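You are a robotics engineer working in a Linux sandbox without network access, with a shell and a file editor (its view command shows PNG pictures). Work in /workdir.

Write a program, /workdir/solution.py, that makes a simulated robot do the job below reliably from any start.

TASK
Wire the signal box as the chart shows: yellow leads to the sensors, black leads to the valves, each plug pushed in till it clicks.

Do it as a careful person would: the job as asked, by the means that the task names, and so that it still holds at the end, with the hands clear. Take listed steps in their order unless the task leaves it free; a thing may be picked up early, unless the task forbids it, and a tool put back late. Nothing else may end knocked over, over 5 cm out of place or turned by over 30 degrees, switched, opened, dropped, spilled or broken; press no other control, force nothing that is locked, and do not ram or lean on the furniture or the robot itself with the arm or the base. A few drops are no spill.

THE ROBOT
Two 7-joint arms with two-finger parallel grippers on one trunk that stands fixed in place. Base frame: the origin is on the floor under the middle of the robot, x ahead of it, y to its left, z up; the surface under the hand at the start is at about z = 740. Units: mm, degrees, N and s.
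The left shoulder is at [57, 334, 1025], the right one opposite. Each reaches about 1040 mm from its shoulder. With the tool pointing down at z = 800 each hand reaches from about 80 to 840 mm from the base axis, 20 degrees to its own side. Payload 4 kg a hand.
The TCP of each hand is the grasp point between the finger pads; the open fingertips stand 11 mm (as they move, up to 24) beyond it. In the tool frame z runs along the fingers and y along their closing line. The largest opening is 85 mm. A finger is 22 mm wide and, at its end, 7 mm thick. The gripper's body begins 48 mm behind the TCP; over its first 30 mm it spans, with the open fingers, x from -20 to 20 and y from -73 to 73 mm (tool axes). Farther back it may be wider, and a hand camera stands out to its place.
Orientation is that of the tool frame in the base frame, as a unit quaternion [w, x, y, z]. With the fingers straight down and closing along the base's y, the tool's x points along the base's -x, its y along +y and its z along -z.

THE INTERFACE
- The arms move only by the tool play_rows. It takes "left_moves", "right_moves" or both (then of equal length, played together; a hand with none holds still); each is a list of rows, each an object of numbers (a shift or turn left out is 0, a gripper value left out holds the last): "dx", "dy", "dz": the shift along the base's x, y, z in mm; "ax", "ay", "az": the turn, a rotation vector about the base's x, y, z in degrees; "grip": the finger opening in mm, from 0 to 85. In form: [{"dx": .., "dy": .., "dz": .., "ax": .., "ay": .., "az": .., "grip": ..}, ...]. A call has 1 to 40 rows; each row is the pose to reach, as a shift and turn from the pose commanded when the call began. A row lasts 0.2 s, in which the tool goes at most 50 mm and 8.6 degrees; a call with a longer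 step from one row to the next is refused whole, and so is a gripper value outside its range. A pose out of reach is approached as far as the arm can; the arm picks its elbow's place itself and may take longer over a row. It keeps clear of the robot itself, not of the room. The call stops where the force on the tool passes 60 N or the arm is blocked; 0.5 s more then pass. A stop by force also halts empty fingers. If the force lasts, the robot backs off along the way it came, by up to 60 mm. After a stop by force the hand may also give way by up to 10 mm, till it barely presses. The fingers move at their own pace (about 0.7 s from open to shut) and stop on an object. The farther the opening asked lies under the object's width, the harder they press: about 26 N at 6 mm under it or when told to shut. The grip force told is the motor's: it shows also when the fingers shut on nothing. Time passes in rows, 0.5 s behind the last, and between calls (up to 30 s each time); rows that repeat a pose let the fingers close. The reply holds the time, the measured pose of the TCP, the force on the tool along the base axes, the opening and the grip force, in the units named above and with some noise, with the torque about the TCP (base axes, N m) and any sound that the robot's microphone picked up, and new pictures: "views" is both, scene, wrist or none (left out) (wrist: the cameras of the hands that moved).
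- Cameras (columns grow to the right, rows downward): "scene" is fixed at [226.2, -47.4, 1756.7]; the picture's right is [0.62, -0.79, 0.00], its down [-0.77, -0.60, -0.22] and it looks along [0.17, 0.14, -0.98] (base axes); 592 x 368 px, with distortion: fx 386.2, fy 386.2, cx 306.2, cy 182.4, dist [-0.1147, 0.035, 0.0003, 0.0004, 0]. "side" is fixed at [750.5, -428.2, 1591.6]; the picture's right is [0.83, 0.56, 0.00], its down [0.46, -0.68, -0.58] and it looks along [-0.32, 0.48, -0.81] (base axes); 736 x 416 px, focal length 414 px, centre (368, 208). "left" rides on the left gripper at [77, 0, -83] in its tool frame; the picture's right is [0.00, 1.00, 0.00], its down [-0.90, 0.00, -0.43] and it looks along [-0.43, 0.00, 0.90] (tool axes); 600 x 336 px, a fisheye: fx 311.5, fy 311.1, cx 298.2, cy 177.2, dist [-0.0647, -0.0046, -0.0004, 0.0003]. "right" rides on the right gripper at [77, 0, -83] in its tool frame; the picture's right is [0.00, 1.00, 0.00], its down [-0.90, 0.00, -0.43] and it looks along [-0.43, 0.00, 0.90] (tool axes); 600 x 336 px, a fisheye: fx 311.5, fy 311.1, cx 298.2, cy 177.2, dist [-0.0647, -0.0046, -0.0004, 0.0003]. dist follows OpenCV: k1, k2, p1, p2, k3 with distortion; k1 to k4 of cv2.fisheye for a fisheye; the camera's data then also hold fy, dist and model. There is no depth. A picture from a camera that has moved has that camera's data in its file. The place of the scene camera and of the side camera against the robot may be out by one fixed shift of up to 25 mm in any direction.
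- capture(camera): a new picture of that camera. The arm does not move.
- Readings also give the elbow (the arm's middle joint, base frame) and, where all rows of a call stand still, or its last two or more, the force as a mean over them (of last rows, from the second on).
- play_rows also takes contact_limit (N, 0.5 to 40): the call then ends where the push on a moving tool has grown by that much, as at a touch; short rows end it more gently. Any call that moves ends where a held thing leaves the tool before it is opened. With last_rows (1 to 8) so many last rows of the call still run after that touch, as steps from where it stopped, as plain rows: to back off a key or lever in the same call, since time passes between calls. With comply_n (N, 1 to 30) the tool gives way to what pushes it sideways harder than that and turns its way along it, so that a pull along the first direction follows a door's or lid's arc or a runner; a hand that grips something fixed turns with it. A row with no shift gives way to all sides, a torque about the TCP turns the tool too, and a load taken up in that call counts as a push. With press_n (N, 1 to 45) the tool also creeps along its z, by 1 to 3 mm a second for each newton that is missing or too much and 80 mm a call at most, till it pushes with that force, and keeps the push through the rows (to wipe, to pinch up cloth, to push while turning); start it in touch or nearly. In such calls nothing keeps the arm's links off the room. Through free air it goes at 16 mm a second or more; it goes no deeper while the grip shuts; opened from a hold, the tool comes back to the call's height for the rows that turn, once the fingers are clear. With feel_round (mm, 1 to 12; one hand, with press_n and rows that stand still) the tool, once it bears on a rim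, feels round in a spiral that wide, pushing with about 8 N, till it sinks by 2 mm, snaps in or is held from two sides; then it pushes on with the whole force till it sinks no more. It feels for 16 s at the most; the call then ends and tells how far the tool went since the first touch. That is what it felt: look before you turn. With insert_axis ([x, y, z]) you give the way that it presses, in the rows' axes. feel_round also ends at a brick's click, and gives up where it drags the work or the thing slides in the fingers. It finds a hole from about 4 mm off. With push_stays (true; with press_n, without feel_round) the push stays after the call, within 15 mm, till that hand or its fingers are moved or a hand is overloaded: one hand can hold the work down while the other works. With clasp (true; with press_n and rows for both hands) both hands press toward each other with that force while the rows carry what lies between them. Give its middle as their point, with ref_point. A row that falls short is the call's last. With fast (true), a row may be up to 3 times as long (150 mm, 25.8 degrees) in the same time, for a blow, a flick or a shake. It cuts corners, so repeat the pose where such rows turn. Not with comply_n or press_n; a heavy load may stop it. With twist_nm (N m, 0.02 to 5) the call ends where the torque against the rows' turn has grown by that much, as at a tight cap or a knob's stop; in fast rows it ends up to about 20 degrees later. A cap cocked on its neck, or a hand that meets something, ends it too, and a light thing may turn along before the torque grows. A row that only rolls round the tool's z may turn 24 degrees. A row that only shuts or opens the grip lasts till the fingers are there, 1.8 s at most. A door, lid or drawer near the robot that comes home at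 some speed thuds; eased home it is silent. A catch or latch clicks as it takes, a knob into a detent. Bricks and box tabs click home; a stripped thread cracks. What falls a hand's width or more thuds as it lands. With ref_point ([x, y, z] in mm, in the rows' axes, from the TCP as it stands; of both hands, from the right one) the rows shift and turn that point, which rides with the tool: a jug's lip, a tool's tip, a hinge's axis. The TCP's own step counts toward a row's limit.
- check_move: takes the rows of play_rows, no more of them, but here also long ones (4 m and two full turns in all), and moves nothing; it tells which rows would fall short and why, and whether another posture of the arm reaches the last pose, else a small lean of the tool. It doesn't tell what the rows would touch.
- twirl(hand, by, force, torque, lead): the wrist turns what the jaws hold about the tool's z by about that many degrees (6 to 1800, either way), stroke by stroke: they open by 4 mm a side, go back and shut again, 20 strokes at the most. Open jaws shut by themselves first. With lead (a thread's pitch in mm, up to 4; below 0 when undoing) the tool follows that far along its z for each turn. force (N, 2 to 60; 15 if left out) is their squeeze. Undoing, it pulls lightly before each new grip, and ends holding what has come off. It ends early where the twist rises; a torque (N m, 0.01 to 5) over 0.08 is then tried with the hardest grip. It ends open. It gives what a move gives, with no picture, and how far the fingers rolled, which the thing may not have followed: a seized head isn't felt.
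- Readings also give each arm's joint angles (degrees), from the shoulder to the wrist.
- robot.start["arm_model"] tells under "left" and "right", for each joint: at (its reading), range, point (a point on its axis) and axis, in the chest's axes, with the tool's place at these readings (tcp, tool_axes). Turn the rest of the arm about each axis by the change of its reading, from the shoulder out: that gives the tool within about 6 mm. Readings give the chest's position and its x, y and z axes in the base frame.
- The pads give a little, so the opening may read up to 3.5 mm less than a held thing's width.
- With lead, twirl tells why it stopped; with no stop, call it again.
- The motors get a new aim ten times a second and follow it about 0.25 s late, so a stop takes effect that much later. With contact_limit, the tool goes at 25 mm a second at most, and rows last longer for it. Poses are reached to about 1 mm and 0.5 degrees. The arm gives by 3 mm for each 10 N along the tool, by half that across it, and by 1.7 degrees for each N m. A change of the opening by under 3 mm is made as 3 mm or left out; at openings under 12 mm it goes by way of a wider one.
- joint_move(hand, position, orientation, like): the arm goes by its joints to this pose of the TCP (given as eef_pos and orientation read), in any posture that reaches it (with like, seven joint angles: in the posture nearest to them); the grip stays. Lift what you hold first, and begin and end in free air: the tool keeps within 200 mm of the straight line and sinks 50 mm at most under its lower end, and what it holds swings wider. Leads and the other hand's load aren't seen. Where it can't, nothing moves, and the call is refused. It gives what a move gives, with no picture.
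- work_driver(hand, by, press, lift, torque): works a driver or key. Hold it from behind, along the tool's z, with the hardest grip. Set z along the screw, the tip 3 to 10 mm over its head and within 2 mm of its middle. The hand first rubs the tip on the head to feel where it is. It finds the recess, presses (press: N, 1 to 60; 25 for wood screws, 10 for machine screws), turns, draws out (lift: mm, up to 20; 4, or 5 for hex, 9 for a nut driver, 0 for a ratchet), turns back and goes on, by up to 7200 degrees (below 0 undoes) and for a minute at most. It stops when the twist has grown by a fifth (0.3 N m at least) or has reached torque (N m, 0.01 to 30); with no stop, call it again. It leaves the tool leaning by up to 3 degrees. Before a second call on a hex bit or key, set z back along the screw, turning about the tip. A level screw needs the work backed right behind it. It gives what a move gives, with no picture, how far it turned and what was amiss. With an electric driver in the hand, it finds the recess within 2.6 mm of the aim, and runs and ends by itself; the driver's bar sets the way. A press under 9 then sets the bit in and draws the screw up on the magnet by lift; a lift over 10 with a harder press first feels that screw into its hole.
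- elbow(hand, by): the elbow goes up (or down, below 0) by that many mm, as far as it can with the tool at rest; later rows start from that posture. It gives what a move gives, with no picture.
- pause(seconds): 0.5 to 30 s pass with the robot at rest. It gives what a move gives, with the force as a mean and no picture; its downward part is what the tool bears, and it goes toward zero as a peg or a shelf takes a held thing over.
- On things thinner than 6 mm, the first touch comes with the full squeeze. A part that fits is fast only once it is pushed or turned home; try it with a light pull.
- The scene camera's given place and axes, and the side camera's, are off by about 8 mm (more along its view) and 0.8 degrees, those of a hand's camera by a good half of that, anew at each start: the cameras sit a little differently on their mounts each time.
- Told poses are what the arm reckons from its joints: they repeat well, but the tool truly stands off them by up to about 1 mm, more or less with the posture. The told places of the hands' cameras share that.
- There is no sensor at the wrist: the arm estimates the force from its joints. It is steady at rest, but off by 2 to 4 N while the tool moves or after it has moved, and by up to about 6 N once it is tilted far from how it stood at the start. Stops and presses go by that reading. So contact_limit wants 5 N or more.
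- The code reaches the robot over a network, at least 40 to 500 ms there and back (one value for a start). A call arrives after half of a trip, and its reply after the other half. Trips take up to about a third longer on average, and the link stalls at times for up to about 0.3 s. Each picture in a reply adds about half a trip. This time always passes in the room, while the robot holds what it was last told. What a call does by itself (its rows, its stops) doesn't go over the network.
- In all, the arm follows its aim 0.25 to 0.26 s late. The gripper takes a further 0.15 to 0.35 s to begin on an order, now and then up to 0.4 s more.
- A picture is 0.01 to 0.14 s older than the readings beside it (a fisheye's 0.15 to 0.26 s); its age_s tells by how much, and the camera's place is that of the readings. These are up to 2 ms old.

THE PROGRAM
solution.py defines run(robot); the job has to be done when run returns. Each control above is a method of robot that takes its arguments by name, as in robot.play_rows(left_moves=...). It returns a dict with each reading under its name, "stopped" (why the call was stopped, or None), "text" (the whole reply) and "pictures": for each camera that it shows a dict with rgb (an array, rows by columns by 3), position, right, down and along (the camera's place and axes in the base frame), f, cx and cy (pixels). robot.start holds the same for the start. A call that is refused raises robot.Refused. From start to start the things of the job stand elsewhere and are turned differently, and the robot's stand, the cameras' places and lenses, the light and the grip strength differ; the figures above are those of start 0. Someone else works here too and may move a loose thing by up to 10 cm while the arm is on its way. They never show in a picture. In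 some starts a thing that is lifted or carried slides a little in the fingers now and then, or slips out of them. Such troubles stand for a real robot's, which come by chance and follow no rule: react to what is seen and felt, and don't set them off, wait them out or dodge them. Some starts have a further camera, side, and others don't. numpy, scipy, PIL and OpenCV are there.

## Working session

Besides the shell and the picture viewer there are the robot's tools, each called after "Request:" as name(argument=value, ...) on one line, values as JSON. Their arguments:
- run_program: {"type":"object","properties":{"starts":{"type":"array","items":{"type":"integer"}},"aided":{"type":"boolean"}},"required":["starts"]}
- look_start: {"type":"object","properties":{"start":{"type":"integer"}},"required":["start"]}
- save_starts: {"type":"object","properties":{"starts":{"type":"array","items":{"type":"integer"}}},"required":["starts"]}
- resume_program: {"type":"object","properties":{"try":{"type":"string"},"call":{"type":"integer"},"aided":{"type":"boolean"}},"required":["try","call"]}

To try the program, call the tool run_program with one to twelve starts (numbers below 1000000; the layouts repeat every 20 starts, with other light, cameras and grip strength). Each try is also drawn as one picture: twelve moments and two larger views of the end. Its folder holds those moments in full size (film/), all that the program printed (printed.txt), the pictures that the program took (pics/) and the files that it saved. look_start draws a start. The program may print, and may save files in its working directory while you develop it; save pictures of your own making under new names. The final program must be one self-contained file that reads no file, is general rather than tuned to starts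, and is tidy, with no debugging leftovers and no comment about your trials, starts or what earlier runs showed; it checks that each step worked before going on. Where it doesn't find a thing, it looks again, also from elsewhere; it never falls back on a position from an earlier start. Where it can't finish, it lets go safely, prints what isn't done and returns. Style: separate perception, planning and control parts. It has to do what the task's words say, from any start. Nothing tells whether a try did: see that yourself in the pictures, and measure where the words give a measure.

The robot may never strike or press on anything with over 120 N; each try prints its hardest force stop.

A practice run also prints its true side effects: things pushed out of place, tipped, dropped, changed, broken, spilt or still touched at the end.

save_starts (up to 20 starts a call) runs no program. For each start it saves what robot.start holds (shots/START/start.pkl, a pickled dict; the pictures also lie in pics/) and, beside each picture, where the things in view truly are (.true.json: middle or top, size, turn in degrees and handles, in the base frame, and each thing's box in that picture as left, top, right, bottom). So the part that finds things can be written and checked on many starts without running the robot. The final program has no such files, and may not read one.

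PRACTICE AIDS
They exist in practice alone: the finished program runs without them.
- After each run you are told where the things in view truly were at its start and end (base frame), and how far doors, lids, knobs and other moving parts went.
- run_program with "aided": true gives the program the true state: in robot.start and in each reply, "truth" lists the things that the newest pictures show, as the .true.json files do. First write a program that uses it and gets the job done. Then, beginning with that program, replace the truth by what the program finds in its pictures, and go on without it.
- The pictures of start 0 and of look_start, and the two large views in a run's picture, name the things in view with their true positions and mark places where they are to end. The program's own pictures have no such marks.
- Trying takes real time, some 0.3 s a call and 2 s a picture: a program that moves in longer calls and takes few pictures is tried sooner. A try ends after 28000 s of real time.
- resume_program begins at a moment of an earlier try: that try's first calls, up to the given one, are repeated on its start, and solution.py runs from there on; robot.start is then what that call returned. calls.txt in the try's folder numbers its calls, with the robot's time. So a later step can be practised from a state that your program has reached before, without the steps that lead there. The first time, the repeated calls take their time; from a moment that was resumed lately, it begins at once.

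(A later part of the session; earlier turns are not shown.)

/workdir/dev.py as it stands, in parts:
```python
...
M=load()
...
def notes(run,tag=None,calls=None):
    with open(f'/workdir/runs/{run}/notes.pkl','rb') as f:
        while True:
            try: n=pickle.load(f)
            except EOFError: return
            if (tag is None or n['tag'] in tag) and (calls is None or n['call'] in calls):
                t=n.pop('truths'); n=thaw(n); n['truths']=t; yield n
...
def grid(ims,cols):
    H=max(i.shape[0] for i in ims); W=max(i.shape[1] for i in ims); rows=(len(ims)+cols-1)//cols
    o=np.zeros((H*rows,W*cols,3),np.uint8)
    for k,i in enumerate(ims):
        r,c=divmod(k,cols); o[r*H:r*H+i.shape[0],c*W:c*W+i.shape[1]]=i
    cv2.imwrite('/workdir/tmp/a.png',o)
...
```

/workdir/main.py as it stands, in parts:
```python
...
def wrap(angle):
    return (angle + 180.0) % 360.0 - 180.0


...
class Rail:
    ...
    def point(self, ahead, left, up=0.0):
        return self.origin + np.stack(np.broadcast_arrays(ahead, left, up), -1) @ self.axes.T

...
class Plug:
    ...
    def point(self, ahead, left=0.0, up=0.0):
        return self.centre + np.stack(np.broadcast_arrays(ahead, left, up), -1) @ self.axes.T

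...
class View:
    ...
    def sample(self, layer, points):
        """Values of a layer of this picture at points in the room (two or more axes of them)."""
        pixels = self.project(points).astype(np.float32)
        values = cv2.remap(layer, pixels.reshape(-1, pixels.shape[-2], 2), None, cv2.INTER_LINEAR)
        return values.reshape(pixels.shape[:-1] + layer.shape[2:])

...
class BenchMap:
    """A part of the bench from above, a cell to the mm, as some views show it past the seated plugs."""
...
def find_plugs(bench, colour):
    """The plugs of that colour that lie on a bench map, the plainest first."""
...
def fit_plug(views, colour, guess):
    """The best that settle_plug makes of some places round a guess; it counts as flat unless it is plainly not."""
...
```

```bash
cd /workdir && sed -n 1,300p src/f_ctrl.py
```

```text
# =============================================================================
# Control
# =============================================================================

class Trouble(Exception):
    """A step did not work out."""


class Blocked(Trouble):
    """There is no good way to take a plug where it lies."""


class Arms:
    """Moves the hands from pose to pose, and keeps the robot's last reading and what it has heard."""

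    def __init__(self, robot):
        self.robot, self.reading, self.heard = robot, robot.start, ""

    def call(self, control, **arguments):
        try:
            self.reading = getattr(self.robot, control)(**arguments)
        except self.robot.Refused as refusal:
            raise Trouble(f"the robot refuses a move: {refusal}") from refusal
        self.heard += str(self.reading.get("heard") or "")

    def play(self, paths, grip=None, step=40.0, rest=2, **options):
        """Takes each hand through its poses, then rests for some rows; tells whether nothing stopped it."""
        tracks = {hand: hand.track(poses, step) for hand, poses in paths.items()}
        length = max(map(len, tracks.values())) + rest
        for first in range(0, length, 40):
            last = min(first + 40, length)
            parts = {hand: [track[min(index, len(track) - 1)] for index in range(first, last)]
                     for hand, track in tracks.items()}
            moves = {f"{hand.name}_moves": [hand.row(pose, grip) for pose in part] for hand, part in parts.items()}
            self.call("play_rows", **moves, **(options if last == length else {**options, "views": "none"}))
            for hand, part in parts.items():
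                hand.aim = hand.pose if self.reading["stopped"] else part[-1]
            if self.reading["stopped"]:
                return False
        return True

    def look(self, goals):
        """Opens these hands, takes them to their poses and gives their views."""
        paths = {hand: hand.over(hand.reach.eased(goal), BENCH_Z + 105) for hand, goal in goals.items()}
        if not self.play(paths, WIDE_OPEN, views="wrist"):
            raise Trouble(f"a hand is stopped on its way: {self.reading['stopped']}")
        for hand in goals:
            hand.aim = hand.pose
        return [hand.view() for hand in goals]


class Hand:
    """One arm with its gripper and its camera, and what it does with plugs and cables."""
    GIVE = np.array([0.5, 0.12, 0.25])      # mm that the hand yields to each N, in the rail's axes
    SAG = 0.09                              # mm that a held pin sinks for each N of a level push
    POSTURE = [-70, 35, -90, 85, 35, 90, 160]       # joint angles, with the elbow out

    def __init__(self, arms, name):
        self.arms, self.name = arms, name
        self.reach = Reach(arms.reading, name)
        self.aim, self.rail = self.pose, None
        picture = arms.reading["pictures"][name]
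        axes = np.array([picture[key] for key in ("right", "down", "along")])
        self.mount = np.r_[0.0, 0.0, 0.0, axes @ (picture["position"] - self.aim.tcp)]

    def read(self, key):
        return np.array(self.arms.reading[f"{self.name}_{key}"], float)

    @property
    def pose(self):
        return Pose(self.read("eef_pos"), Rotation.from_quat(np.roll(self.read("orientation"), -1)).as_matrix())

    @property
    def opening(self):
        return float(self.read("width"))

    def view(self):
        return View(self.arms.reading["pictures"][self.name], self.pose, self.opening, self.mount, self.rail)

    def track(self, poses, step):
        """The poses of the rows that lead through these poses."""
        track = [self.aim]
        for goal in poses:
            start = track[-1]
            turn = Rotation.from_matrix(goal.tool @ start.tool.T).as_rotvec(degrees=True)
            count = int(max(np.linalg.norm(goal.tcp - start.tcp) / step, np.linalg.norm(turn) / 7)) + 1
            track += [Pose(start.tcp + (goal.tcp - start.tcp) * part,
                           Rotation.from_rotvec(turn * part, degrees=True).as_matrix() @ start.tool)
                      for part in np.arange(1, count + 1) / count]
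        return track[1:]

    def row(self, pose, grip):
        turn = Rotation.from_matrix(pose.tool @ self.aim.tool.T).as_rotvec(degrees=True)
        row = dict(zip(("dx", "dy", "dz", "ax", "ay", "az"), map(float, [*(pose.tcp - self.aim.tcp), *turn])))
        return row if grip is None else {**row, "grip": float(grip)}

    def over(self, goal, height):
        """A path to a pose that crosses at no less than that height."""
        return [pose.shifted(UP * (height - pose.tcp[2])) for pose in (self.aim, goal) if pose.tcp[2] < height] + [goal]

    def play(self, *poses, **options):
        return self.arms.play({self: poses}, **options)

    def go(self, *poses, **options):
        """Like play, through free air: makes sure that the hand arrives."""
        for path in (poses, poses[-1:]):
            if not self.play(*path, **options):
                raise Trouble(f"the {self.name} hand is stopped on its way: {self.arms.reading['stopped']}")
            self.aim = self.pose
            if np.linalg.norm(self.aim.tcp - poses[-1].tcp) < 3:
                return
        raise Trouble(f"the {self.name} hand does not get where it is sent")

    def park(self):
        goal = Pose(np.array([420.0, 480.0 * self.reach.side, 1080.0]), tool_frame())
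        if np.linalg.norm(self.aim.tcp - goal.tcp) > 5:
            self.play(*self.over(goal, BENCH_Z + 105))
            self.aim = self.pose

    def straighten(self):
        """Brings an arm whose shoulder or wrist is wound the other way round into its usual posture, if it can."""
        angles = self.read("joint angles")
        if angles[1] < -10 or angles[6] < -110:
            log("STRAIGHTEN", self.name, angles)
            self.park()
            with contextlib.suppress(Trouble):
                self.arms.call("joint_move", hand=self.name, position=self.read("eef_pos").tolist(),
                               orientation=self.read("orientation").tolist(), like=self.POSTURE)
            log(self.read("joint angles"))
            self.aim = self.pose

    def viewpoint(self, ahead, left, up, yaw=0.0, pitch=0.0, roll=0.0):
        """A pose given in the rail's axes for the left hand; the right hand's is its mirror image."""
        side = self.reach.side
        return Pose(self.rail.point(ahead, side * left, up), tool_frame(self.rail.yaw + side * yaw, pitch, side * roll))

    def look_at(self, thing, places):
        """Close views of a thing on the bench, from these places in its own axes."""
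        yaw, foot, views = self.reach.nearest_yaw(thing.yaw), np.r_[thing.centre[:2], self.rail.bench], []
        for ahead, left, pitch in places:
            views += self.arms.look({self: Pose(foot + frame(yaw) @ [ahead, left, 110], tool_frame(yaw, pitch))})
        return views

    def grip(self, grasp, leeway=3.4):
        """Brings the fingers down to within leeway, shuts them and checks the width of what they hold."""
        self.go(grasp.way[0].shifted(70 * UP), grip=grasp.opening, rest=5 if grasp.opening > 12 else 9)
        self.play(grasp.way[0].shifted(38 * UP), step=16, rest=0)
        self.play(*grasp.way, step=3, contact_limit=8)
        log("down", self.pose.tcp - grasp.way[-1].tcp, self.read("wrist_force"), self.opening)
        if (self.pose.tcp - grasp.way[-1].tcp)[2] > leeway:
            self.let_go(grasp.opening)
            raise Trouble("something is under the fingers")
        if grasp.way[-1] is not grasp.pose:
            self.play(self.aim, grip=COMB_OPENING, rest=4)
            self.play(grasp.pose, step=3, contact_limit=8)
            log("combed", self.pose.tcp - grasp.pose.tcp, self.read("wrist_force"))
        self.play(self.aim, grip=0, rest=6)
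        log("width", self.opening, self.read("grip_force"))
        if not grasp.widths[0] < self.opening < grasp.widths[1]:
            self.let_go(max(grasp.opening, self.opening + 8))
            raise Trouble("the fingers do not shut on the right thing")

    def let_go(self, opening):
        """Opens the fingers that far, draws them up clear of the plugs and opens them wide, lest a cable jams in them."""
        self.play(self.aim, grip=opening, rest=5)
        self.play(self.aim.shifted(16 * UP), step=8, rest=0)
        self.play(self.aim.shifted(UP * max(self.rail.bench + 95 - self.aim.tcp[2], 0)), grip=opening + 12, step=8, rest=0)
        self.play(self.aim, grip=WIDE_OPEN, rest=6)
        self.play(self.aim.shifted(30 * UP), step=10)
        self.aim = self.pose

    def take(self, grasp):
        """Grips a plug by its barrel and draws it out by the way the fingers came; gives the hold that came of it."""
        self.grip(grasp)
        centre = (grasp.pose.place(grasp.hold.centre) - self.pose.tcp) @ self.pose.tool
        self.play(*(self.aim.shifted(shift) for shift in way_out(self.rail, grasp)), step=8, rest=0)
        return Hold(centre * [1, 0, 1], grasp.hold.pitch)

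    def carry(self, goal):
        """Takes a held plug over the seated ones to a pose."""
        height = self.rail.origin[2] + fingertip(2 * BARREL_RADIUS) + 17
        self.go(*(pose.shifted(UP * (height - pose.tcp[2])) for pose in (self.aim, goal)), goal, step=18)

    def lay(self, pose):
        self.carry(pose.shifted(24 * UP))
        self.play(pose, step=3, contact_limit=6)

    def press(self, home, offset):
        """Aims a held plug that far off its home pose, in the rail's axes; gives the force on the hand in them."""
        if not self.play(home.shifted(self.rail.axes @ offset), step=2.5) or self.opening < 11:
            raise Trouble("the plug has left the fingers")
        return self.read("mean force") @ self.rail.axes

    def push_in(self, home):
        """Pushes a held plug that stands before its socket to its home pose; tells whether it clicked.

        The hand follows the hole's side forces, so that the plug does not cant. If the pin misses the hole,
        it tries higher and lower.
        """
        ahead, since = self.rail.axes[:, 0], len(self.arms.heard)

        def clicked():
            return self.arms.heard.rfind("snap", since) > self.arms.heard.rfind("pop", since)

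        def short():
            return (home.tcp - self.pose.tcp) @ ahead

        for entry in (0, 2.5, -2.5, 5, -5):
            idle = self.press(home, (-13, 0, entry))
            offset, wanted, wiggles = np.array([-3.0, 0, entry + 0.4]), 19.0, [1.3, -2.6, 3.9, -5.2]
            force = self.press(home, offset) - idle
            while not clicked() and offset[0] < 18 and short() > -6:
                missing = wanted + force[0]
                if missing > 3:
                    offset += self.GIVE * [min(missing, 14), *force[1:]] + UP * self.SAG * missing * (force[0] < -4)
                elif wiggles and short() < 6.5:      # the pin jams in the hole
                    offset, wanted = offset + UP * wiggles.pop(0), wanted + 0.8
                else:
                    break
                force = self.press(home, offset) - idle
            log("push", entry, "offset", offset, "short", short(), "force", force, 4 - len(wiggles), self.arms.heard[since:])
            if clicked():
                self.play(self.aim.shifted(ahead * ((self.pose.tcp - self.aim.tcp) @ ahead)), step=2.5, rest=1)
                return True
            canted = short() < 4.5
            self.press(home, (-20, *offset[1:]))
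            if canted:
                break
        return False

    def plug_in(self, hold, socket, rest):
        """Pushes the plug that was just taken into a socket; if that fails, lays it where rest() says."""
        home = hold.pose(self.rail.seated(socket), choose_roll(self.reach, self.rail, hold, socket)[1])
        try:
            self.carry(home.shifted(-22 * self.rail.axes[:, 0]))
            if not self.push_in(home):
                raise Trouble("the plug does not click")
        except Trouble:
            self.lay(hold.pose(rest()))
            raise
        finally:
            self.let_go(22)

    def press_home(self, grasp, gap):
        """Grips a seated plug that a tug has drawn out by a small gap, and presses it back."""
        self.grip(grasp)
        home, push = self.aim.shifted(gap * self.rail.axes[:, 0]), 14.0
        try:
            force = self.press(home, push * np.array([self.GIVE[0], 0, self.SAG]))
            log("pressed", (self.pose.tcp - home.tcp) @ self.rail.axes, force)
            self.press(home, np.zeros(3))
        finally:
            self.let_go(22)

    def unplug(self, grasp, rest):
        """Grips a seated plug, draws it out and lays it down."""
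        self.grip(grasp)
        try:
            self.play(self.aim.shifted(-24 * self.rail.axes[:, 0]), step=2.5)
            self.lay(grasp.hold.pose(rest))
        finally:
            self.let_go(22)

    def pull(self, grasp, end):
        """Grips a pin or a piece of cable and pulls it to another place, but not so hard that a plug pops out."""
        self.grip(grasp, leeway=2.5)
        try:
            self.play(self.aim.shifted(PULL_HEIGHT * UP), end.shifted(PULL_HEIGHT * UP), end.shifted(3 * UP),
                      step=4, contact_limit=7)
        finally:
            self.let_go(17)


class Setbacks:
    """The steps since the last click: how many, which plugs they were for, and where they pulled."""

    def __init__(self):
        self.count, self.plugs, self.pulls = 0, [], []

    def failures(self, point):
        return sum(np.linalg.norm((point - plug.centre)[:2]) < 10 for plug in self.plugs)

    def pulled(self, point):
        return any(np.linalg.norm((point - piece.centre)[:2]) < 10 for piece in self.pulls)


class Job:
    """Wires the box, one plug at a time."""
    MOST_STEPS = 50
    MOST_SETBACKS = 16      # in a row

    # Where the hands look from: ahead, left, up, yaw, pitch, roll, as Hand.viewpoint takes them.
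    SOCKET_VIEWS = ((-70, 250, 58, 0, 25, 0), (-50, 250, 38, 0, 12, -20), (-50, 150, 33, 25, 8, 0),
                    (-60, 150, 88, 0, 45, 0), (-70, 60, 58, -25, 25, 0), (-50, 60, 38, 0, 15, -20),
                    (-35, 120, 18, 0, 15, 0))
    LABEL_VIEWS = ((-25, 60, 100, 0, 20, 0), (-25, 255, 100, 0, 20, 0))
    CHART_VIEWS = ((-20, 0, 258, 0, 47, 0), (-40, 30, 230, 0, 55, 0), (-60, -20, 270, 0, 42, 0))
    # Views of a thing on the bench, and of what lies behind it: ahead, left, pitch.
```

```bash
cd /workdir && sed -n 301,600p src/f_ctrl.py
```

```text
    CLOSE_VIEWS, REAR_VIEWS = ((0, 55, 8), (25, 0, -8), (0, -55, 8)), ((-90, -40, -25), (-90, 40, -25))
    # Rows of views along the rail: ahead, up, pitch.
    NEAR_ROW, FAR_ROW, SOCKET_ROW = (-117, 158, -15), (-237, 158, -15), (-15, 70, 5)

    def __init__(self, robot):
        self.arms = Arms(robot)
        self.hands = [Hand(self.arms, name) for name in HANDS]
        self.reaches = [hand.reach for hand in self.hands]
        self.wires, self.setbacks, self.pops_seen_to = [], Setbacks(), 0
        self.leads, self.pairings = [], {colour: [Pairing()] for colour in COLOURS}
        # The sockets that a plug was brought to, that it clicked into, and in which it was pressed once more.
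        self.served, self.seated, self.pressed = set(), set(), set()

    @property
    def rail(self):
        return self.hands[0].rail

    def alone(self, hand):
        """Gets the other hand out of that one's way."""
        self.hands[hand is self.hands[0]].park()
        return hand

    def find_rail(self):
        views = [hand.view() for hand in self.hands]
        for ahead, out in ((430, 200), (520, 280), (400, 140), (None, None)):
            rail, match = locate_rail(views)
            log("rail", match)
            if match > 0.45:
                return rail
            if ahead:
                views = self.arms.look({hand: Pose(np.array([ahead, out * hand.reach.side, 1080.0]), tool_frame())
                                        for hand in self.hands})
        raise Trouble("the sockets are not found")

    def calibrate(self, hand):
        """Fits the hand's camera and its idea of the rail to the sockets; gives its views of their labels."""
        for back in (0, 12, -8):
            views = [self.arms.look({hand: hand.viewpoint(ahead - back, *rest)})[0]
                     for ahead, *rest in self.SOCKET_VIEWS + self.LABEL_VIEWS]
            rail, mount, agreeing = calibrate(views, hand.rail, hand.mount)
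            log(hand.name, agreeing, rail.origin, rail.yaw)
            if agreeing >= 30:
                hand.rail, hand.mount = rail, mount
                return views[len(self.SOCKET_VIEWS):]
        raise Trouble(f"the {hand.name} camera does not make out the sockets")

    def prepare(self):
        """Finds the rail, calibrates both cameras on it and reads the chart."""
        rail, labels, readings = self.find_rail(), [], []
        for hand in self.hands:
            hand.straighten()
            hand.rail = rail
            labels += self.calibrate(self.alone(hand))
            rail = hand.rail
        for place, hand in itertools.product(self.CHART_VIEWS, self.hands[::-1]):
            readings.append(read_chart(self.arms.look({self.alone(hand): hand.viewpoint(*place)})[0], labels))
            self.wires, margin = max(readings, key=lambda reading: reading[1])
            log([wire.sockets for wire in self.wires], margin)
            if margin > 0.15:
                break
        if not self.wires:
            raise Trouble("the chart cannot be read")

    def look_along(self, ahead, up, pitch):
        """Four views in a row before the rail, from other places after each setback."""
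        aside = (0, 25, -20)[self.setbacks.count % 3]
        return [view for outs in ((290, 95), (95, 290))
                for view in self.arms.look({hand: hand.viewpoint(ahead, out + aside * hand.reach.side, up, pitch=pitch)
                                            for hand, out in zip(self.hands, outs)})]

    def survey(self):
        """Finds the leads, looking from more places while one is missing or in doubt."""
        views, earlier = [], dict(self.pairings)
        unsure = [colour for colour, pairings in earlier.items() if SOCKETS_OF[colour] - self.seated
                  or len(pairings) > 1 or any(lead.handled for lead in pairings[0].leads)]
        for row, most_doubt in ((self.NEAR_ROW, 5), (self.FAR_ROW, 11), (self.SOCKET_ROW, 11)):
            views += self.look_along(*row) if unsure else []
            for colour in unsure[:]:
                self.pairings[colour] = find_pairings(BenchMap(views, self.seated), colour, self.seated, earlier[colour])
                leads, rivals = likeliest_leads(self.pairings[colour]), self.pairings[colour][1:]
                if sum(lead.doubt < most_doubt or not (lead.loose or rivals) for lead in leads) == len(DEVICES[colour]):
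                    unsure.remove(colour)
        self.leads = [lead for colour in COLOURS for lead in likeliest_leads(self.pairings[colour])]
        log("survey", len(views), unsure, [round(float(lead.doubt)) for lead in self.leads], [[round(float(p[0].merit - q.merit)) for q in p[1:3]] for p in self.pairings.values()])
        if views: note("survey", views=views, leads=self.leads, seated=self.seated)

    def handle(self, step, moved):
        """Notes for the next survey that a step's lead is touched, and where its plug is moved."""
        for pairing in self.pairings[step.lead.colour]:
            for lead in pairing.leads:
                if step.plug in lead.plugs:
                    lead.plugs, lead.handled = tuple(moved if end is step.plug else end for end in lead.plugs), True

    def inspect(self):
        """Looks which sockets hold their plugs; gives how far each of these stands out."""
        self.pops_seen_to = self.arms.heard.count("pop")
        views = self.look_along(*self.SOCKET_ROW)
        note("inspect", views=views, seated=self.seated)
        gaps = {socket: seating(views, wire.colour, socket)
                for wire in self.wires for socket in self.served & set(wire.sockets)}
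        log("gaps", {s: g if g is None else float(g) for s, g in gaps.items()})
        self.served = {socket for socket, gap in gaps.items() if gap is not None}
        self.seated = {socket for socket in self.seated & self.served if gaps[socket] < 3}
        return {socket: gaps[socket] for socket in self.served}

    def handier(self, point, cost):
        """The hand for which something at a point costs less, the other one being parked; and that cost."""
        costs = {hand: min(cost(hand), 5 * HOPELESS) for hand in self.hands}
        hand = min(costs, key=lambda hand: costs[hand] - hand.reach.side * point[1] / 500)
        return self.alone(hand), costs[hand]

    def others(self, step):
        return [lead for lead in self.leads if lead is not step.lead]

    def pull_free(self, step):
        """Pulls a plug by its cable or its pin to where it can be taken."""
        colour, cable = step.lead.colour, step.lead.cable_from(step.plug)
        piece = Plug(cable[10], bearing(cable[2] - cable[18]))
        hand, _ = self.handier(piece.centre, lambda hand: hand.reach.strain(
            hand.rail, bench_hold(CABLE_RADIUS, 5).pose(piece), max(CABLE_OPENINGS)))
        views = hand.look_at(step.plug, self.CLOSE_VIEWS)
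        plug = find_again(BenchMap(views, self.seated, step.plug.centre, 80), colour, step.plug)
        plug = plug or replace(step.plug, score=0.0)
        bench = BenchMap(views + hand.look_at(step.plug, self.REAR_VIEWS), self.seated, piece.centre, 210)
        if step.lead.doubt > TANGLED:
            cable = trace_again(bench, colour, plug, self.others(step))
        cable, doubts = follow_cable(bench, colour, cable, plug)
        clutter = Clutter(bench, plug, cable, self.others(step))
        grips = [(piece, grasp) for piece, grasp in pulling_grips(hand.reach, hand.rail, clutter, plug, cable, doubts)
                 if not self.setbacks.pulled(piece.centre)]
        cost, pull = choose_pull(hand.reach, self.reaches, hand.rail, clutter, grips, plug, step.socket)
        note("tug", views=bench.views, colour=colour, plug=plug, seated=self.seated,
             lead=step.lead.cable_from(step.plug), socket=step.socket, hand=hand.name)
        if cost > HOPELESS * (2 + self.setbacks.count / 2):
            raise Trouble("the plug cannot be pulled anywhere")
        piece, grasp, end = pull
        log("TUG", hand.name, cost, grasp.cost, ((piece.centre - plug.centre) @ plug.axes)[:2], hand.rail.local(grasp.pose.tcp)[:2], "to", hand.rail.local(end.tcp)[:2])
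        self.setbacks.pulls.append(piece)
        hand.pull(grasp, end)

    def put_in(self, step):
        """Takes the plug of a step with the handier hand, and pushes it in."""
        colour = step.lead.colour
        hand, cost = self.handier(step.plug.centre, lambda hand: effort(hand.reach, hand.rail, step.plug, step.socket))
        log("STEP", colour, self.rail.local(step.plug.centre)[:2], step.plug.yaw, "to", step.socket, hand.name, cost)
        if cost > 2 * HOPELESS:
            raise Blocked("no hand can bring the plug to its socket from there")
        bench = BenchMap(hand.look_at(step.plug, self.CLOSE_VIEWS), self.seated, step.plug.centre, 110)
        plug = find_again(bench, colour, step.plug)
        note("close", views=bench.views, colour=colour, guess=step.plug, seen=plug, seated=self.seated,
             lead=step.lead.cable_from(step.plug), socket=step.socket, hand=hand.name)
        if plug is None:
            raise Trouble("the plug is not where it was seen")
        cable, doubts = follow_cable(bench, colour, step.lead.cable_from(step.plug), plug)
        clutter = Clutter(bench, plug, cable, self.others(step))
        grasp = choose_grasp(hand.reach, hand.rail, clutter, plug, cable, doubts, step.socket)
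        if grasp.hold: log("grasp", grasp.cost, grasp.opening, grasp.hold.centre[0], grasp.hold.pitch, "from", ((grasp.way[0].tcp - grasp.pose.tcp) @ plug.axes)[:2], "score", plug.score, plug.centre[2] - hand.rail.bench, plug.pitch)
        if grasp.cost > HOPELESS * (0.85 + self.setbacks.count / 6):
            raise Blocked("there is no room for the fingers")
        hold = hand.take(grasp)
        self.served.add(step.socket)
        self.handle(step, self.rail.seated(step.socket))
        hand.plug_in(hold, step.socket,
                     lambda: choose_rest(hand.reach, self.reaches, hand.rail, clutter, plug, hold, step.socket))
        self.seated.add(step.socket)
        log("SEATED", step.socket)

    def hand_for(self, socket, gap):
        """The handier hand for a plug that stands out of a socket by a gap, and its grasp."""
        hand, _ = self.handier(self.rail.socket(socket), lambda hand: regrasp(hand.reach, hand.rail, socket, gap).cost)
        return hand, regrasp(hand.reach, hand.rail, socket, gap)

    def reseat(self, socket, gap):
        """Presses a plug home that stands out of its socket; if it has not clicked, pushes it in anew."""
        hand, grasp = self.hand_for(socket, gap)
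        log("AGAIN", socket, gap, hand.name)
        if socket in self.seated:
            self.pressed.add(socket)
            hand.press_home(grasp, gap)
        else:
            hand.plug_in(hand.take(grasp), socket, lambda: before_socket(hand.rail, socket))
            self.seated.add(socket)

    def unplug(self, socket):
        """Takes a plug out that has turned out to be on another lead than it seemed."""
        log("UNPLUG", socket)
        hand, grasp = self.hand_for(socket, 0.0)
        hand.unplug(grasp, before_socket(hand.rail, socket))
        self.inspect()

    def work_on(self, step):
        """Puts a plug in, or pulls it free if it cannot be taken or that has just failed."""
        failures = self.setbacks.failures(step.plug.centre)
        self.setbacks.plugs.append(step.plug)
        self.handle(step, step.plug)
        if failures % 2:
            log("AFTER FAILURE", step.lead.colour, self.rail.local(step.plug.centre)[:2], step.plug.yaw, "to", step.socket)
            return self.pull_free(step)
        try:
            self.put_in(step)
        except Blocked as why:
            log("BLOCKED", why)
            self.pull_free(step)

    def take_step(self):
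        """Does the next thing that there is to do; tells whether all is found done."""
        for hand in self.hands:
            hand.straighten()
        gaps, popped = {}, self.arms.heard.count("pop") > self.pops_seen_to
        if popped or self.served > self.seated or len(self.seated) == len(SOCKETS):
            gaps = self.inspect()
        if self.served > self.seated:
            socket = min(self.served - self.seated)
            self.reseat(socket, gaps[socket])
            return False
        self.survey()
        if wrong := misplaced(self.leads, self.wires, self.seated):
            self.unplug(min(wrong))
        elif len(self.seated) < len(SOCKETS):
            unfinished = [lead for lead in self.leads if lead.loose]
            step = choose_step(self.reaches, self.rail, self.wires, unfinished, self.seated, self.setbacks.failures)
            if step is None:
                raise Trouble("the other leads are not found")
            self.work_on(step)
        else:
            proud = [socket for socket in sorted(self.seated - self.pressed) if gaps[socket] > 0]
            for socket in proud:
                self.reseat(socket, gaps[socket])
            return not proud
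        return False

    def wire_up(self):
        for _ in range(self.MOST_STEPS):
            before, last_trouble = set(self.seated), None
            try:
                if self.take_step():
                    return
            except Trouble as trouble:
                log("TROUBLE", trouble)
                last_trouble = trouble
            self.setbacks.count += 1
            if self.seated - before:
                self.setbacks = Setbacks()
            elif self.setbacks.count > self.MOST_SETBACKS:
                break
        raise last_trouble or Trouble("too many steps have gone wrong")

    def do(self):
        try:
            self.prepare()
            self.wire_up()
        except Trouble as trouble:
            print(f"Giving up: {trouble}.")
        for hand in self.hands:
            hand.park()
        empty = sorted(set(range(len(SOCKETS))) - self.seated)
        if empty:
            print("Not done: no plug is home in these sockets, counted from the left:", [index + 1 for index in empty])
        else:
            print("All leads are wired as the chart shows.")


def run(robot):
    Job(robot).do()
```

```bash
cd /workdir && cat cv.py && grep -n -B3 -A4 "not where it was seen" runs/019_start20104/log.txt runs/019_start20413/log.txt; cat runs/019_start20104/printed.txt | head -30
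```

```text
from dev import *
# cv.py run:call,call ...  close views and clutter maps, with what the planner now makes of them
import collections,time
M.log=lambda *a:None
import os,functools
@functools.lru_cache(None)
def surveys(r):
    if os.path.exists(f'tmp/rp/{r}.pkl'): return pickle.load(open(f'tmp/rp/{r}.pkl','rb'))
    out=[]
    with open(f'/workdir/runs/{r}/notes.pkl','rb') as f:
        while True:
            try: n=pickle.load(f)
            except EOFError: return out
            if n['tag']=='survey': out.append((n['call'],thaw(n['leads'])))
def others(r,n,p):
    known={}
    for c,leads in surveys(r):
        if c<n['call']:
            for col in M.COLOURS:
                if any(l.colour==col for l in leads): known[col]=[l for l in leads if l.colour==col]
    leads=sum(known.values(),[]); own=min(leads,key=lambda l:min(np.linalg.norm(q.centre-p.centre) for q in l.plugs))
    n['lead']=own.cable_from(min(own.plugs,key=lambda q:np.linalg.norm(q.centre-p.centre)))
    n['doubt']=own.doubt; return [l for l in leads if l is not own]
def show(n,r):
    st=pickle.load(open('shots/%d/start.pkl'%(int(r.split('start')[1])%20),'rb')); RR=[M.Reach(st,h) for h in M.HANDS]
    V=n['views']; tug=n['tag']=='tug'; p=n['plug'] if tug else (n['seen'] or n['guess']); rail=V[0].rail
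    R=RR[n.get('hand','right')=='right']; t0=time.time()
    others(r,n,p); about=n["lead"][10] if tug else p.centre
    b=M.BenchMap(V,n['seated'],about,210 if tug else 110)
    if not tug: p=M.find_again(b,n['colour'],n['guess']) or p
    if tug and n['doubt']>M.TANGLED and not os.environ.get('NO'): n['lead']=M.trace_again(b,n['colour'],p,others(r,n,p))
    cable,tint=M.follow_cable(b,n['colour'],n['lead'],p)
    C=M.Clutter(b,p,cable,others(r,n,p)); W=120 if tug else 75; S=132/W
    yaw=M.bearing(n['lead'][6]-n['lead'][20]) if tug else p.yaw; ref=M.Plug(about,yaw)
    A,L=np.meshgrid(np.arange(W,-W,-1/S),np.arange(W,-W,-1/S),indexing='ij'); P=ref.point(A,L)
    out=[(255*(v.sample(v.rgb,P)/255)**.7)[...,::-1].astype(np.uint8).copy() for v in V[:3:2]]
    px=lambda Q:((W-((Q-about)@ref.axes)[...,1::-1])*S).round().astype(np.int32)
    if tug:
        G=list(M.pulling_grips(R,rail,C,p,cable,tint)); cost,pull=M.choose_pull(R,RR,rail,C,G,p,n.get('socket',11)); g=pull and pull[1]
        marks=[(g.way[0],g.opening),(g.pose,g.opening),(pull[2],g.opening)] if pull else []
        txt='%.1f g%.1f'%(cost,g.cost) if g else 'none'
    else:
        g=M.choose_grasp(R,rail,C,p,cable,tint,n['socket']); txt='%.1f p%d sc%.2f'%(g.cost,g.hold.pitch if g.hold else 99,p.score)
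        marks=[(g.way[0],g.opening),(g.way[-1],g.opening),(g.pose,g.opening if g.pose is g.way[-1] else M.COMB_OPENING)] if g.hold else []
    for hang in (True,False):
        h=C.heights(P,hang); im=cv2.applyColorMap((h*6).clip(0,255).astype(np.uint8),cv2.COLORMAP_JET); im[h<.5]=255
        for q in px(cable)[::3]: cv2.circle(im,tuple(q.tolist()),1,(0,0,0),-1)
        for s in(1,-1):
            cv2.polylines(im,[px(p.point(np.array(M.PLUG_SHAPE[0]),s*np.array(M.PLUG_SHAPE[1])))],False,(0,0,0))
            for (m,o),col in zip(marks,((0,160,0),(255,0,255),(0,0,255))): k=o/2; cv2.polylines(im,[px(m.place(np.c_[[-11,11,11,-11.],s*np.array([k,k,k+7.5,k+7.5]),[24]*4]))],True,col)
        cv2.putText(im,r.split('start')[1]+':%d'%n['call'] if hang else txt,(3,15),0,.5,(0,0,0),1); out.append(im)
    print(r,n['call'],n['tag'],txt,'doubt %.0f'%n['doubt'],'%.1fs'%(time.time()-t0))
    return out
if __name__=='__main__':
    ims=[]
    for a in sys.argv[1:]:
        r,cs=a.split(':'); cs=range(*map(int,cs.split('-'))) if '-' in cs else [int(c) for c in cs.split(',')]
        for n in notes(r,['close','tug'],cs): ims+=show(n,r)
    grid(ims,8 if len(ims)>16 else 4)
runs/019_start20104/log.txt-83-263 survey 8 [] [2, 6, 4, 0, -1, 0, 0] [[], [11]]
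runs/019_start20104/log.txt-84-263 plan 21.37
runs/019_start20104/log.txt-85-264 STEP black [-128.0 -244.0] -11.86 to 9 right 0.77
runs/019_start20104/log.txt:86:267 TROUBLE the plug is not where it was seen
runs/019_start20104/log.txt-87-271 survey 8 [] [6, 4, 0, 1, 0, -3, 2] [[], [7]]
runs/019_start20104/log.txt-88-271 plan 21.85
runs/019_start20104/log.txt-89-272 STEP yellow [-97.0 321.0] -29.86 to 4 left 1.33
runs/019_start20104/log.txt-90-275 grasp 0.40 21.00 -4.50 6.00 from [-0.0 0.0] score 0.86 6.49 -0.00
--
runs/019_start20413/log.txt-45-133 survey 4 [] [1, 3, -1, 1, -3, 1, -3] [[], []]
runs/019_start20413/log.txt-46-133 plan 12.52
runs/019_start20413/log.txt-47-134 STEP black [-92.0 -237.0] -12.04 to 12 right 0.00
runs/019_start20413/log.txt:48:137 TROUBLE the plug is not where it was seen
runs/019_start20413/log.txt-49-139 survey 4 [] [2, 0, 2, -2, 1, -4, -3] [[], []]
runs/019_start20413/log.txt-50-139 plan 14.65
runs/019_start20413/log.txt-51-139 AFTER FAILURE black [-93.0 -237.0] -12.04 to 12
runs/019_start20413/log.txt-52-145 TUG right 1.93 1.50 [30.5 -0.0] [-63.6 -246.1] to [-34.8 -254.2]
All leads are wired as the chart shows.
time 2226.2 snaps 14 blocked 5 pops 0 troubles 3
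```

```bash
cd /workdir && export OMP_NUM_THREADS=1 OPENBLAS_NUM_THREADS=1 && cat dev.py && cat > t53.py <<'EOF'
from dev import *
M.log=lambda *a:None
ims=[]
for r,c in (('019_start20104',267),('019_start20413',137)):
    for n in notes(r,['close'],[c]):
        V=n['views']; g=n['guess']; b=M.BenchMap(V,n['seated'],g.centre,110)
        P=M.find_plugs(b,n['colour'])
        for p in P:
            d=np.linalg.norm((p.centre-g.centre)[:2]); 
            if d<40:
                f,roll=M.fit_plug(V,n['colour'],p)
                print(r,'cand d %.1f dyaw %.0f score %.2f'%(d,M.wrap(p.yaw-g.yaw),p.score),'fit score %.2f roll %.2f'%(f.score,roll),f.centre-g.centre,f.yaw-g.yaw,f.pitch)
        A,L=np.meshgrid(np.arange(50,-50,-1/3),np.arange(50,-50,-1/3),indexing='ij'); Q=g.point(A,L)
        ims+=[(255*(v.sample(v.rgb,Q)/255)**.7)[...,::-1].astype(np.uint8).copy() for v in V]
grid(ims,3)
EOF
python t53.py
```

```text
import sys, glob, types, pickle, numpy as np, cv2
def load():
    src=''.join(open(f).read() for f in sorted(glob.glob('/workdir/src/[a-y]_*.py')))
    if open('/workdir/main.py').read()!=src.rstrip()+'\n': open('/workdir/main.py','w').write(src.rstrip()+'\n')
    import importlib, main
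    return main
M=load()
from scipy.spatial.transform import Rotation as Rot
def qR(q): return Rot.from_quat([q[1],q[2],q[3],q[0]]).as_matrix()
def mount0(start,h):
    p=start['pictures'][h]; A=np.array([p['right'],p['down'],p['along']])
    return np.array([0,0,0,*(A@(np.array(p['position'])-start[h+'_eef_pos']))])
def dataset(s):
    d=pickle.load(open(f'/workdir/runs/006_start{s}/data.pkl','rb')); st=pickle.load(open(f'/workdir/shots/{s}/start.pkl','rb'))
    m={h:mount0(st,h) for h in M.HANDS}
    rail,sc=M.locate_rail([M.View(st['pictures'][h],np.array(st[h+'_eef_pos']),qR(st[h+'_orientation']),85,m[h]) for h in M.HANDS])
    V=[M.View(x['pic'],np.array(x['pos']),qR(x['quat']),85,m[x['hand']]) for x in d['data']]
    rails={}
    for h in M.HANDS:
        r,mm,n=M.calibrate([v for v,x in zip(V,d['data']) if x['hand']==h and x['tag'] in('cal','label')],rail,m[h])
        rails[h]=r
        for v,x in zip(V,d['data']):
            if x['hand']==h: v.place(mm,r)
        print(s,h,round(float(sc),2),n,np.round(r.origin,2),round(r.yaw,2),np.round(np.degrees(mm[:3]),2),np.round(mm[3:]-m[h][3:],2))
    return V,rails,d['data']
def draw(views,plugs,paths=(),extra=None):
    ims={c:M.BenchMap(views,c,6.5) for c in M.COLOURS}
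    y,k=ims['yellow'].tint,ims['black'].tint
    im=np.dstack([255*(1-np.maximum(y,k)),255*(1-k)-40*y*(1-k),255*(1-k)-20*y*(1-k)]); im[~ims['yellow'].seen]=200
    im=im.astype(np.uint8); b=ims['yellow']
    for p in plugs:
        a,t=b.cell(p.point(np.array([0,35.])))[:,::-1].astype(int)
        cv2.line(im,tuple(a),tuple(t),(0,0,255),1); cv2.putText(im,'%.2f'%p.score,tuple(a+[8,0]),0,.4,(255,0,0),1)
    for i,q in enumerate(paths):
        cv2.polylines(im,[q[:,::-1].round().astype(np.int32)],False,[(0,0,255),(0,160,0),(255,0,0),(255,0,255)][i%4],1)
    return im
def thaw(x):
    if isinstance(x,dict):
        k=x.get('kind'); d={a:thaw(b) for a,b in x.items() if a!='kind'}
        if k=='View':
            v=M.View.__new__(M.View); v.__dict__.update(d); v.rgb=cv2.imdecode(d['png'],1).astype(np.float32); return v
        if k: return getattr(M,k)(**{a:b for a,b in d.items() if a in getattr(M,k).__dataclass_fields__})
        return d
    if isinstance(x,(list,tuple)): return type(x)(thaw(v) for v in x)
    return x
def notes(run,tag=None,calls=None):
    with open(f'/workdir/runs/{run}/notes.pkl','rb') as f:
        while True:
            try: n=pickle.load(f)
            except EOFError: return
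            if (tag is None or n['tag'] in tag) and (calls is None or n['call'] in calls):
                t=n.pop('truths'); n=thaw(n); n['truths']=t; yield n
def calls(run): return pickle.load(open(f'/workdir/runs/{run}/calls.pkl','rb'))
def topview(views,x0=-330,half=400,h=6.5):
    a,l=np.meshgrid(np.arange(10,x0,-1.),np.arange(half,-half,-1.),indexing='ij'); tot=0;W=1e-12
    for v in views:
        P=v.rail.point(a,l,h-42); r=v.position-P; w=(200*r[...,2]/(r**2).sum(-1))**16*v.sample(v.sharp,P)
        tot=tot+w[...,None]*v.sample(v.balanced,P); W=W+w
    return np.clip(tot/W[...,None]*[185,150,110],0,255)[...,::-1].astype(np.uint8).copy()
def grid(ims,cols):
    H=max(i.shape[0] for i in ims); W=max(i.shape[1] for i in ims); rows=(len(ims)+cols-1)//cols
    o=np.zeros((H*rows,W*cols,3),np.uint8)
    for k,i in enumerate(ims):
        r,c=divmod(k,cols); o[r*H:r*H+i.shape[0],c*W:c*W+i.shape[1]]=i
    cv2.imwrite('/workdir/tmp/a.png',o)
def true_plug(truths,near,maxd=15):
    best=None
    for T in truths[::-1]:
        for t in T or []:
            if 'plug' in t['name']:
                d=np.linalg.norm(np.array(t['centre'])-near)
                if d<maxd and (best is None or d<best[0]-1e-9): best=(d,t)
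        if best: return best[1]
def crop(v,p,S=3.0,hw=45,hh=62,model=True,gamma=.7,more=()):
    c=v.project(p.centre).round().astype(int); x0,y0=c[0]-hw,c[1]-hh
    im=cv2.getRectSubPix(v.rgb,(2*hw+1,2*hh+1),(float(c[0]),float(c[1])))[...,::-1]
    im=cv2.resize(255*(im/255)**gamma,None,fx=S,fy=S,interpolation=cv2.INTER_CUBIC).clip(0,255).astype(np.uint8)
    for q,col in ([(p,(0,0,255))] if model else [])+list(more):
        t=np.linspace(0,2*np.pi,17)
        for s,r in((26.5,1.75),(17.5,6),(11.5,6.5),(-11.5,6.5),(-21.5,3)):
            for u in (v.project(q.point(s,r*np.cos(t),r*np.sin(t)))-[x0,y0]+.5)*S-.5: cv2.circle(im,tuple(u.round().astype(int)),1,col,-1)
    return im[::-1,::-1].copy()
def drawleads(views,leads,x0=-330,half=450,label=''):
    im=topview(views,x0,half); r=views[0].rail
    def px(P): q=r.local(P); return np.stack([half-q[...,1],10-q[...,0]],-1).round().astype(np.int32)
    for i,l in enumerate(leads):
        col=[(0,0,255),(0,160,0),(255,0,0),(255,0,255),(255,255,0),(0,100,255),(255,255,255)][i%7]
        for u in px(l.cable)[::2]: cv2.circle(im,tuple(u.tolist()),1,col,-1)
        for p in l.plugs:
            a,b=px(p.point(np.array([0,30.]))); cv2.line(im,tuple(a.tolist()),tuple(b.tolist()),col,1)
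        cv2.putText(im,'%.0f'%l.doubt,tuple(px(l.cable[len(l.cable)//2]).tolist()),0,.45,col,1)
    cv2.putText(im,label,(3,im.shape[0]-5),0,.5,(0,0,0),1)
    return im
019_start20104 cand d 19.9 dyaw 12 score 1.20 fit score 0.78 roll 0.04 [  0.3793559  -19.27190069   0.52740043] 14.189014660845752 -0.0028493269227193316
019_start20104 cand d 1.9 dyaw -6 score 1.15 fit score 0.45 roll 0.05 [-0.55728682 -2.45879478  0.52714398] -0.32698591738427396 -0.003997448650963838
019_start20413 cand d 1.4 dyaw 0 score 1.54 fit score 0.84 roll 0.87 [-0.14216385 -0.72823472 -0.98721593] -3.766715225937677 -0.0008258040053883049
```

View /workdir/tmp/a.png

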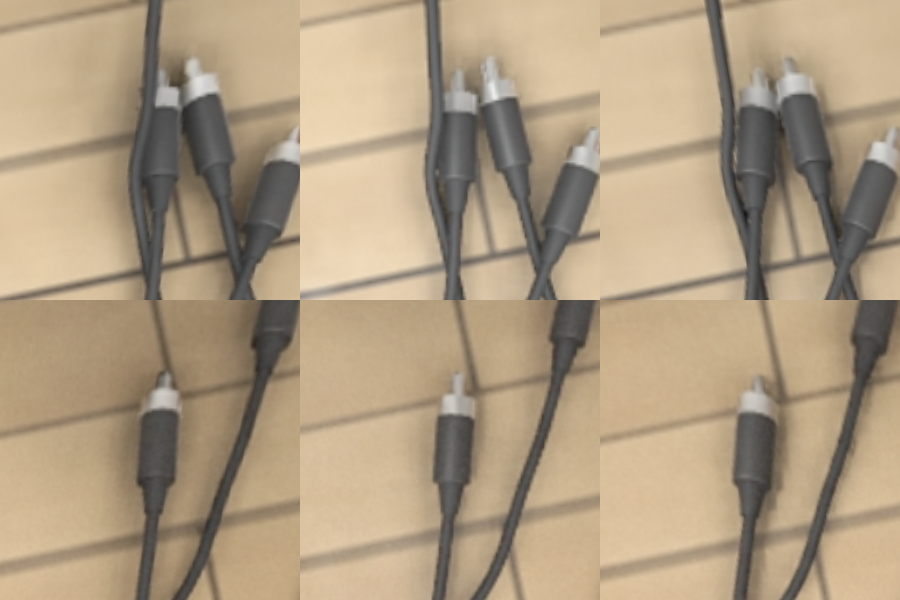

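```bash
cd /workdir && cat ed.py; grep -l Traceback runs/*/log.txt 2>/dev/null; grep -h TROUBLE runs/01[2-9]_*/log.txt | cut -c5- | sed 's/^ *//' | sort | uniq -c | sort -rn; grep -l "left the fingers" runs/*/log.txt; awk 'length>120{print FILENAME": "FNR": "length}' src/[a-y]*.py
```

```text
def sub(f,a,b):
    f='/workdir/src/'+f; s=open(f).read(); assert s.count(a)==1,(f,a,s.count(a)); open(f,'w').write(s.replace(a,b))
def between(f,a,b,new):
    f='/workdir/src/'+f; s=open(f).read(); assert s.count(a)==1,(a,s.count(a)); i=s.index(a); j=s.index(b,i+1) if b else len(s); open(f,'w').write(s[:i]+new+s[j:])
runs/008_start0/log.txt
runs/014_start4/log.txt
     29 TROUBLE the plug cannot be pulled anywhere
     27 TROUBLE the fingers do not shut on the right thing
     21 TROUBLE something is under the fingers
     16 TROUBLE the plug is not where it was seen
     15 TROUBLE the left hand does not get where it is sent
      5 TROUBLE the plug does not click
      5 TROUBLE the cable cannot be pulled anywhere
      2 TROUBLE the robot refuses a move: it found no way there; nothing moved
      2 TROUBLE the right hand does not get where it is sent
      1 TROUBLE the plug has left the fingers
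runs/016_start44/log.txt
src/d_leads.py: 311: 123
src/e_plan.py: 200: 121
src/f_ctrl.py: 166: 122
src/f_ctrl.py: 169: 123
src/f_ctrl.py: 223: 125
src/f_ctrl.py: 379: 121
src/f_ctrl.py: 384: 180
src/f_ctrl.py: 437: 168
src/f_ctrl.py: 457: 232
src/f_ctrl.py: 497: 123
```

```bash
cd /workdir && grep -B8 -A14 "left the fingers" runs/016_start44/log.txt; tail -12 runs/014_start4/log.txt; grep -l "not get where" runs/*/log.txt; grep -h "no click\|does not click" -B3 runs/01[6-9]*/log.txt
```

```text
 91 survey 8 [] [7.4, 7.0, 6.5, 9.3, 6.6, 6.7]
 91 plan 21.66
 92 STEP yellow [-32.0 24.0] -41.94 to 7 right 4.72
 95 grasp 1.89 17.00 -4.50 10.00 from [-0.0 0.0] score 0.86 9.77 -0.00
 98 down [0.8 0.1 0.5] [0.1 -0.9 0.9] 17.30
 99 width 12.80 [26.9]
104 push 0 offset [2.3 -0.3 1.2] short 8.80 force [-16.7 -3.1 -0.2] 0 
107 stopped stopped in row 7 (right hand): the held thing left the tool; the commanded pose is now the measured one
110 TROUBLE the plug has left the fingers
112 gaps {0: -1, 5: 0, 1: -1, 7: None}
116 survey 8 [] [7.5, 6.7, 7.3, 8.2, 7.0, 6.9]
116 plan 28.19
117 STEP yellow [-15.0 39.0] -47.94 to 7 right 40.00
117 BLOCKED no hand can bring the plug to its socket from there
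123 TUG left 15.58 10.39 [-62.7 -1.1] [-65.4 81.3] to [-156.8 17.5]
126 down [0.0 -0.4 2.9] [0.2 -1.4 3.5] 9.50
129 TROUBLE something is under the fingers
133 survey 8 [] [8.0, 7.4, 6.3, 9.4, 6.5, 6.9]
133 plan 32.48
133 AFTER FAILURE yellow [-15.0 41.0] -41.94 to 7
139 TUG left 20.57 14.03 [-111.0 -3.4] [-100.2 109.3] to [-190.0 45.8]
142 down [-0.2 -0.4 -0.0] [0.9 -2.6 0.9] 12.80
143 width 4.00 [26.9]
    ~~~~~~~~~~~~^^
  File "solution.py", line 1587, in wire_up
    hand.straighten()
    ~~~~~~~~~~~~~~~^^
  File "solution.py", line 1293, in straighten
    log(self.read("joint angles"))
    ~~~^^^^^^^^^^^^^^^^^^^^^^^^^^^
  File "solution.py", line 1677, in log
    if a[0]=="STEP": state["hand"]=a[6]
       ^^^^^^^^^^^^
ValueError: The truth value of an array with more than one element is ambiguous. Use a.any() or a.all()

runs/008_start0/log.txt
runs/008_start4/log.txt
runs/008_start9/log.txt
runs/013_start5/log.txt
runs/015_start22/log.txt
runs/015_start24/log.txt
runs/015_start27/log.txt
runs/015_start30/log.txt
runs/016_start44/log.txt
runs/017_start2005/log.txt
350 width 12.80 [30.6]
358 push 0 offset [18.0 -0.7 0.8] short -8.66 force [-3.9 -3.8 0.2] 0 
362 stopped stopped in row 6 (right hand): the force on the tool changed by as much as was asked; the commanded pose now lies on the row's line, as far along as the tool got
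365 TROUBLE the plug does not click
--
143 push -2.50 offset [-3.0 0.0 -2.1] short 12.12 force [-20.9 -3.7 5.5] 0 
146 push 5 offset [-3.0 0.0 5.4] short 11.52 force [-19.1 -2.8 4.2] 0 
149 push -5 offset [-3.0 0.0 -4.6] short 12.12 force [-18.6 -2.8 3.1] 0 
155 TROUBLE the plug does not click
--
1172 push -2.50 offset [3.8 -0.2 -0.7] short 8.05 force [-16.5 -4.6 2.3] 0 
1176 push 5 offset [3.7 -0.0 6.7] short 7.85 force [-20.0 -4.7 2.5] 0 
1180 push -5 offset [4.0 -0.2 -2.8] short 7.65 force [-16.2 -3.9 3.2] 0 
1187 TROUBLE the plug does not click
--
473 push -2.50 offset [-3.0 0.0 -2.1] short 11.89 force [-21.7 -5.6 5.1] 0 
477 push 5 offset [0.6 -0.3 5.8] short 9.09 force [-19.0 -4.6 1.0] 0 
480 push -5 offset [-3.0 0.0 -4.6] short 11.39 force [-18.7 -3.5 5.5] 0 
488 TROUBLE the plug does not click
```

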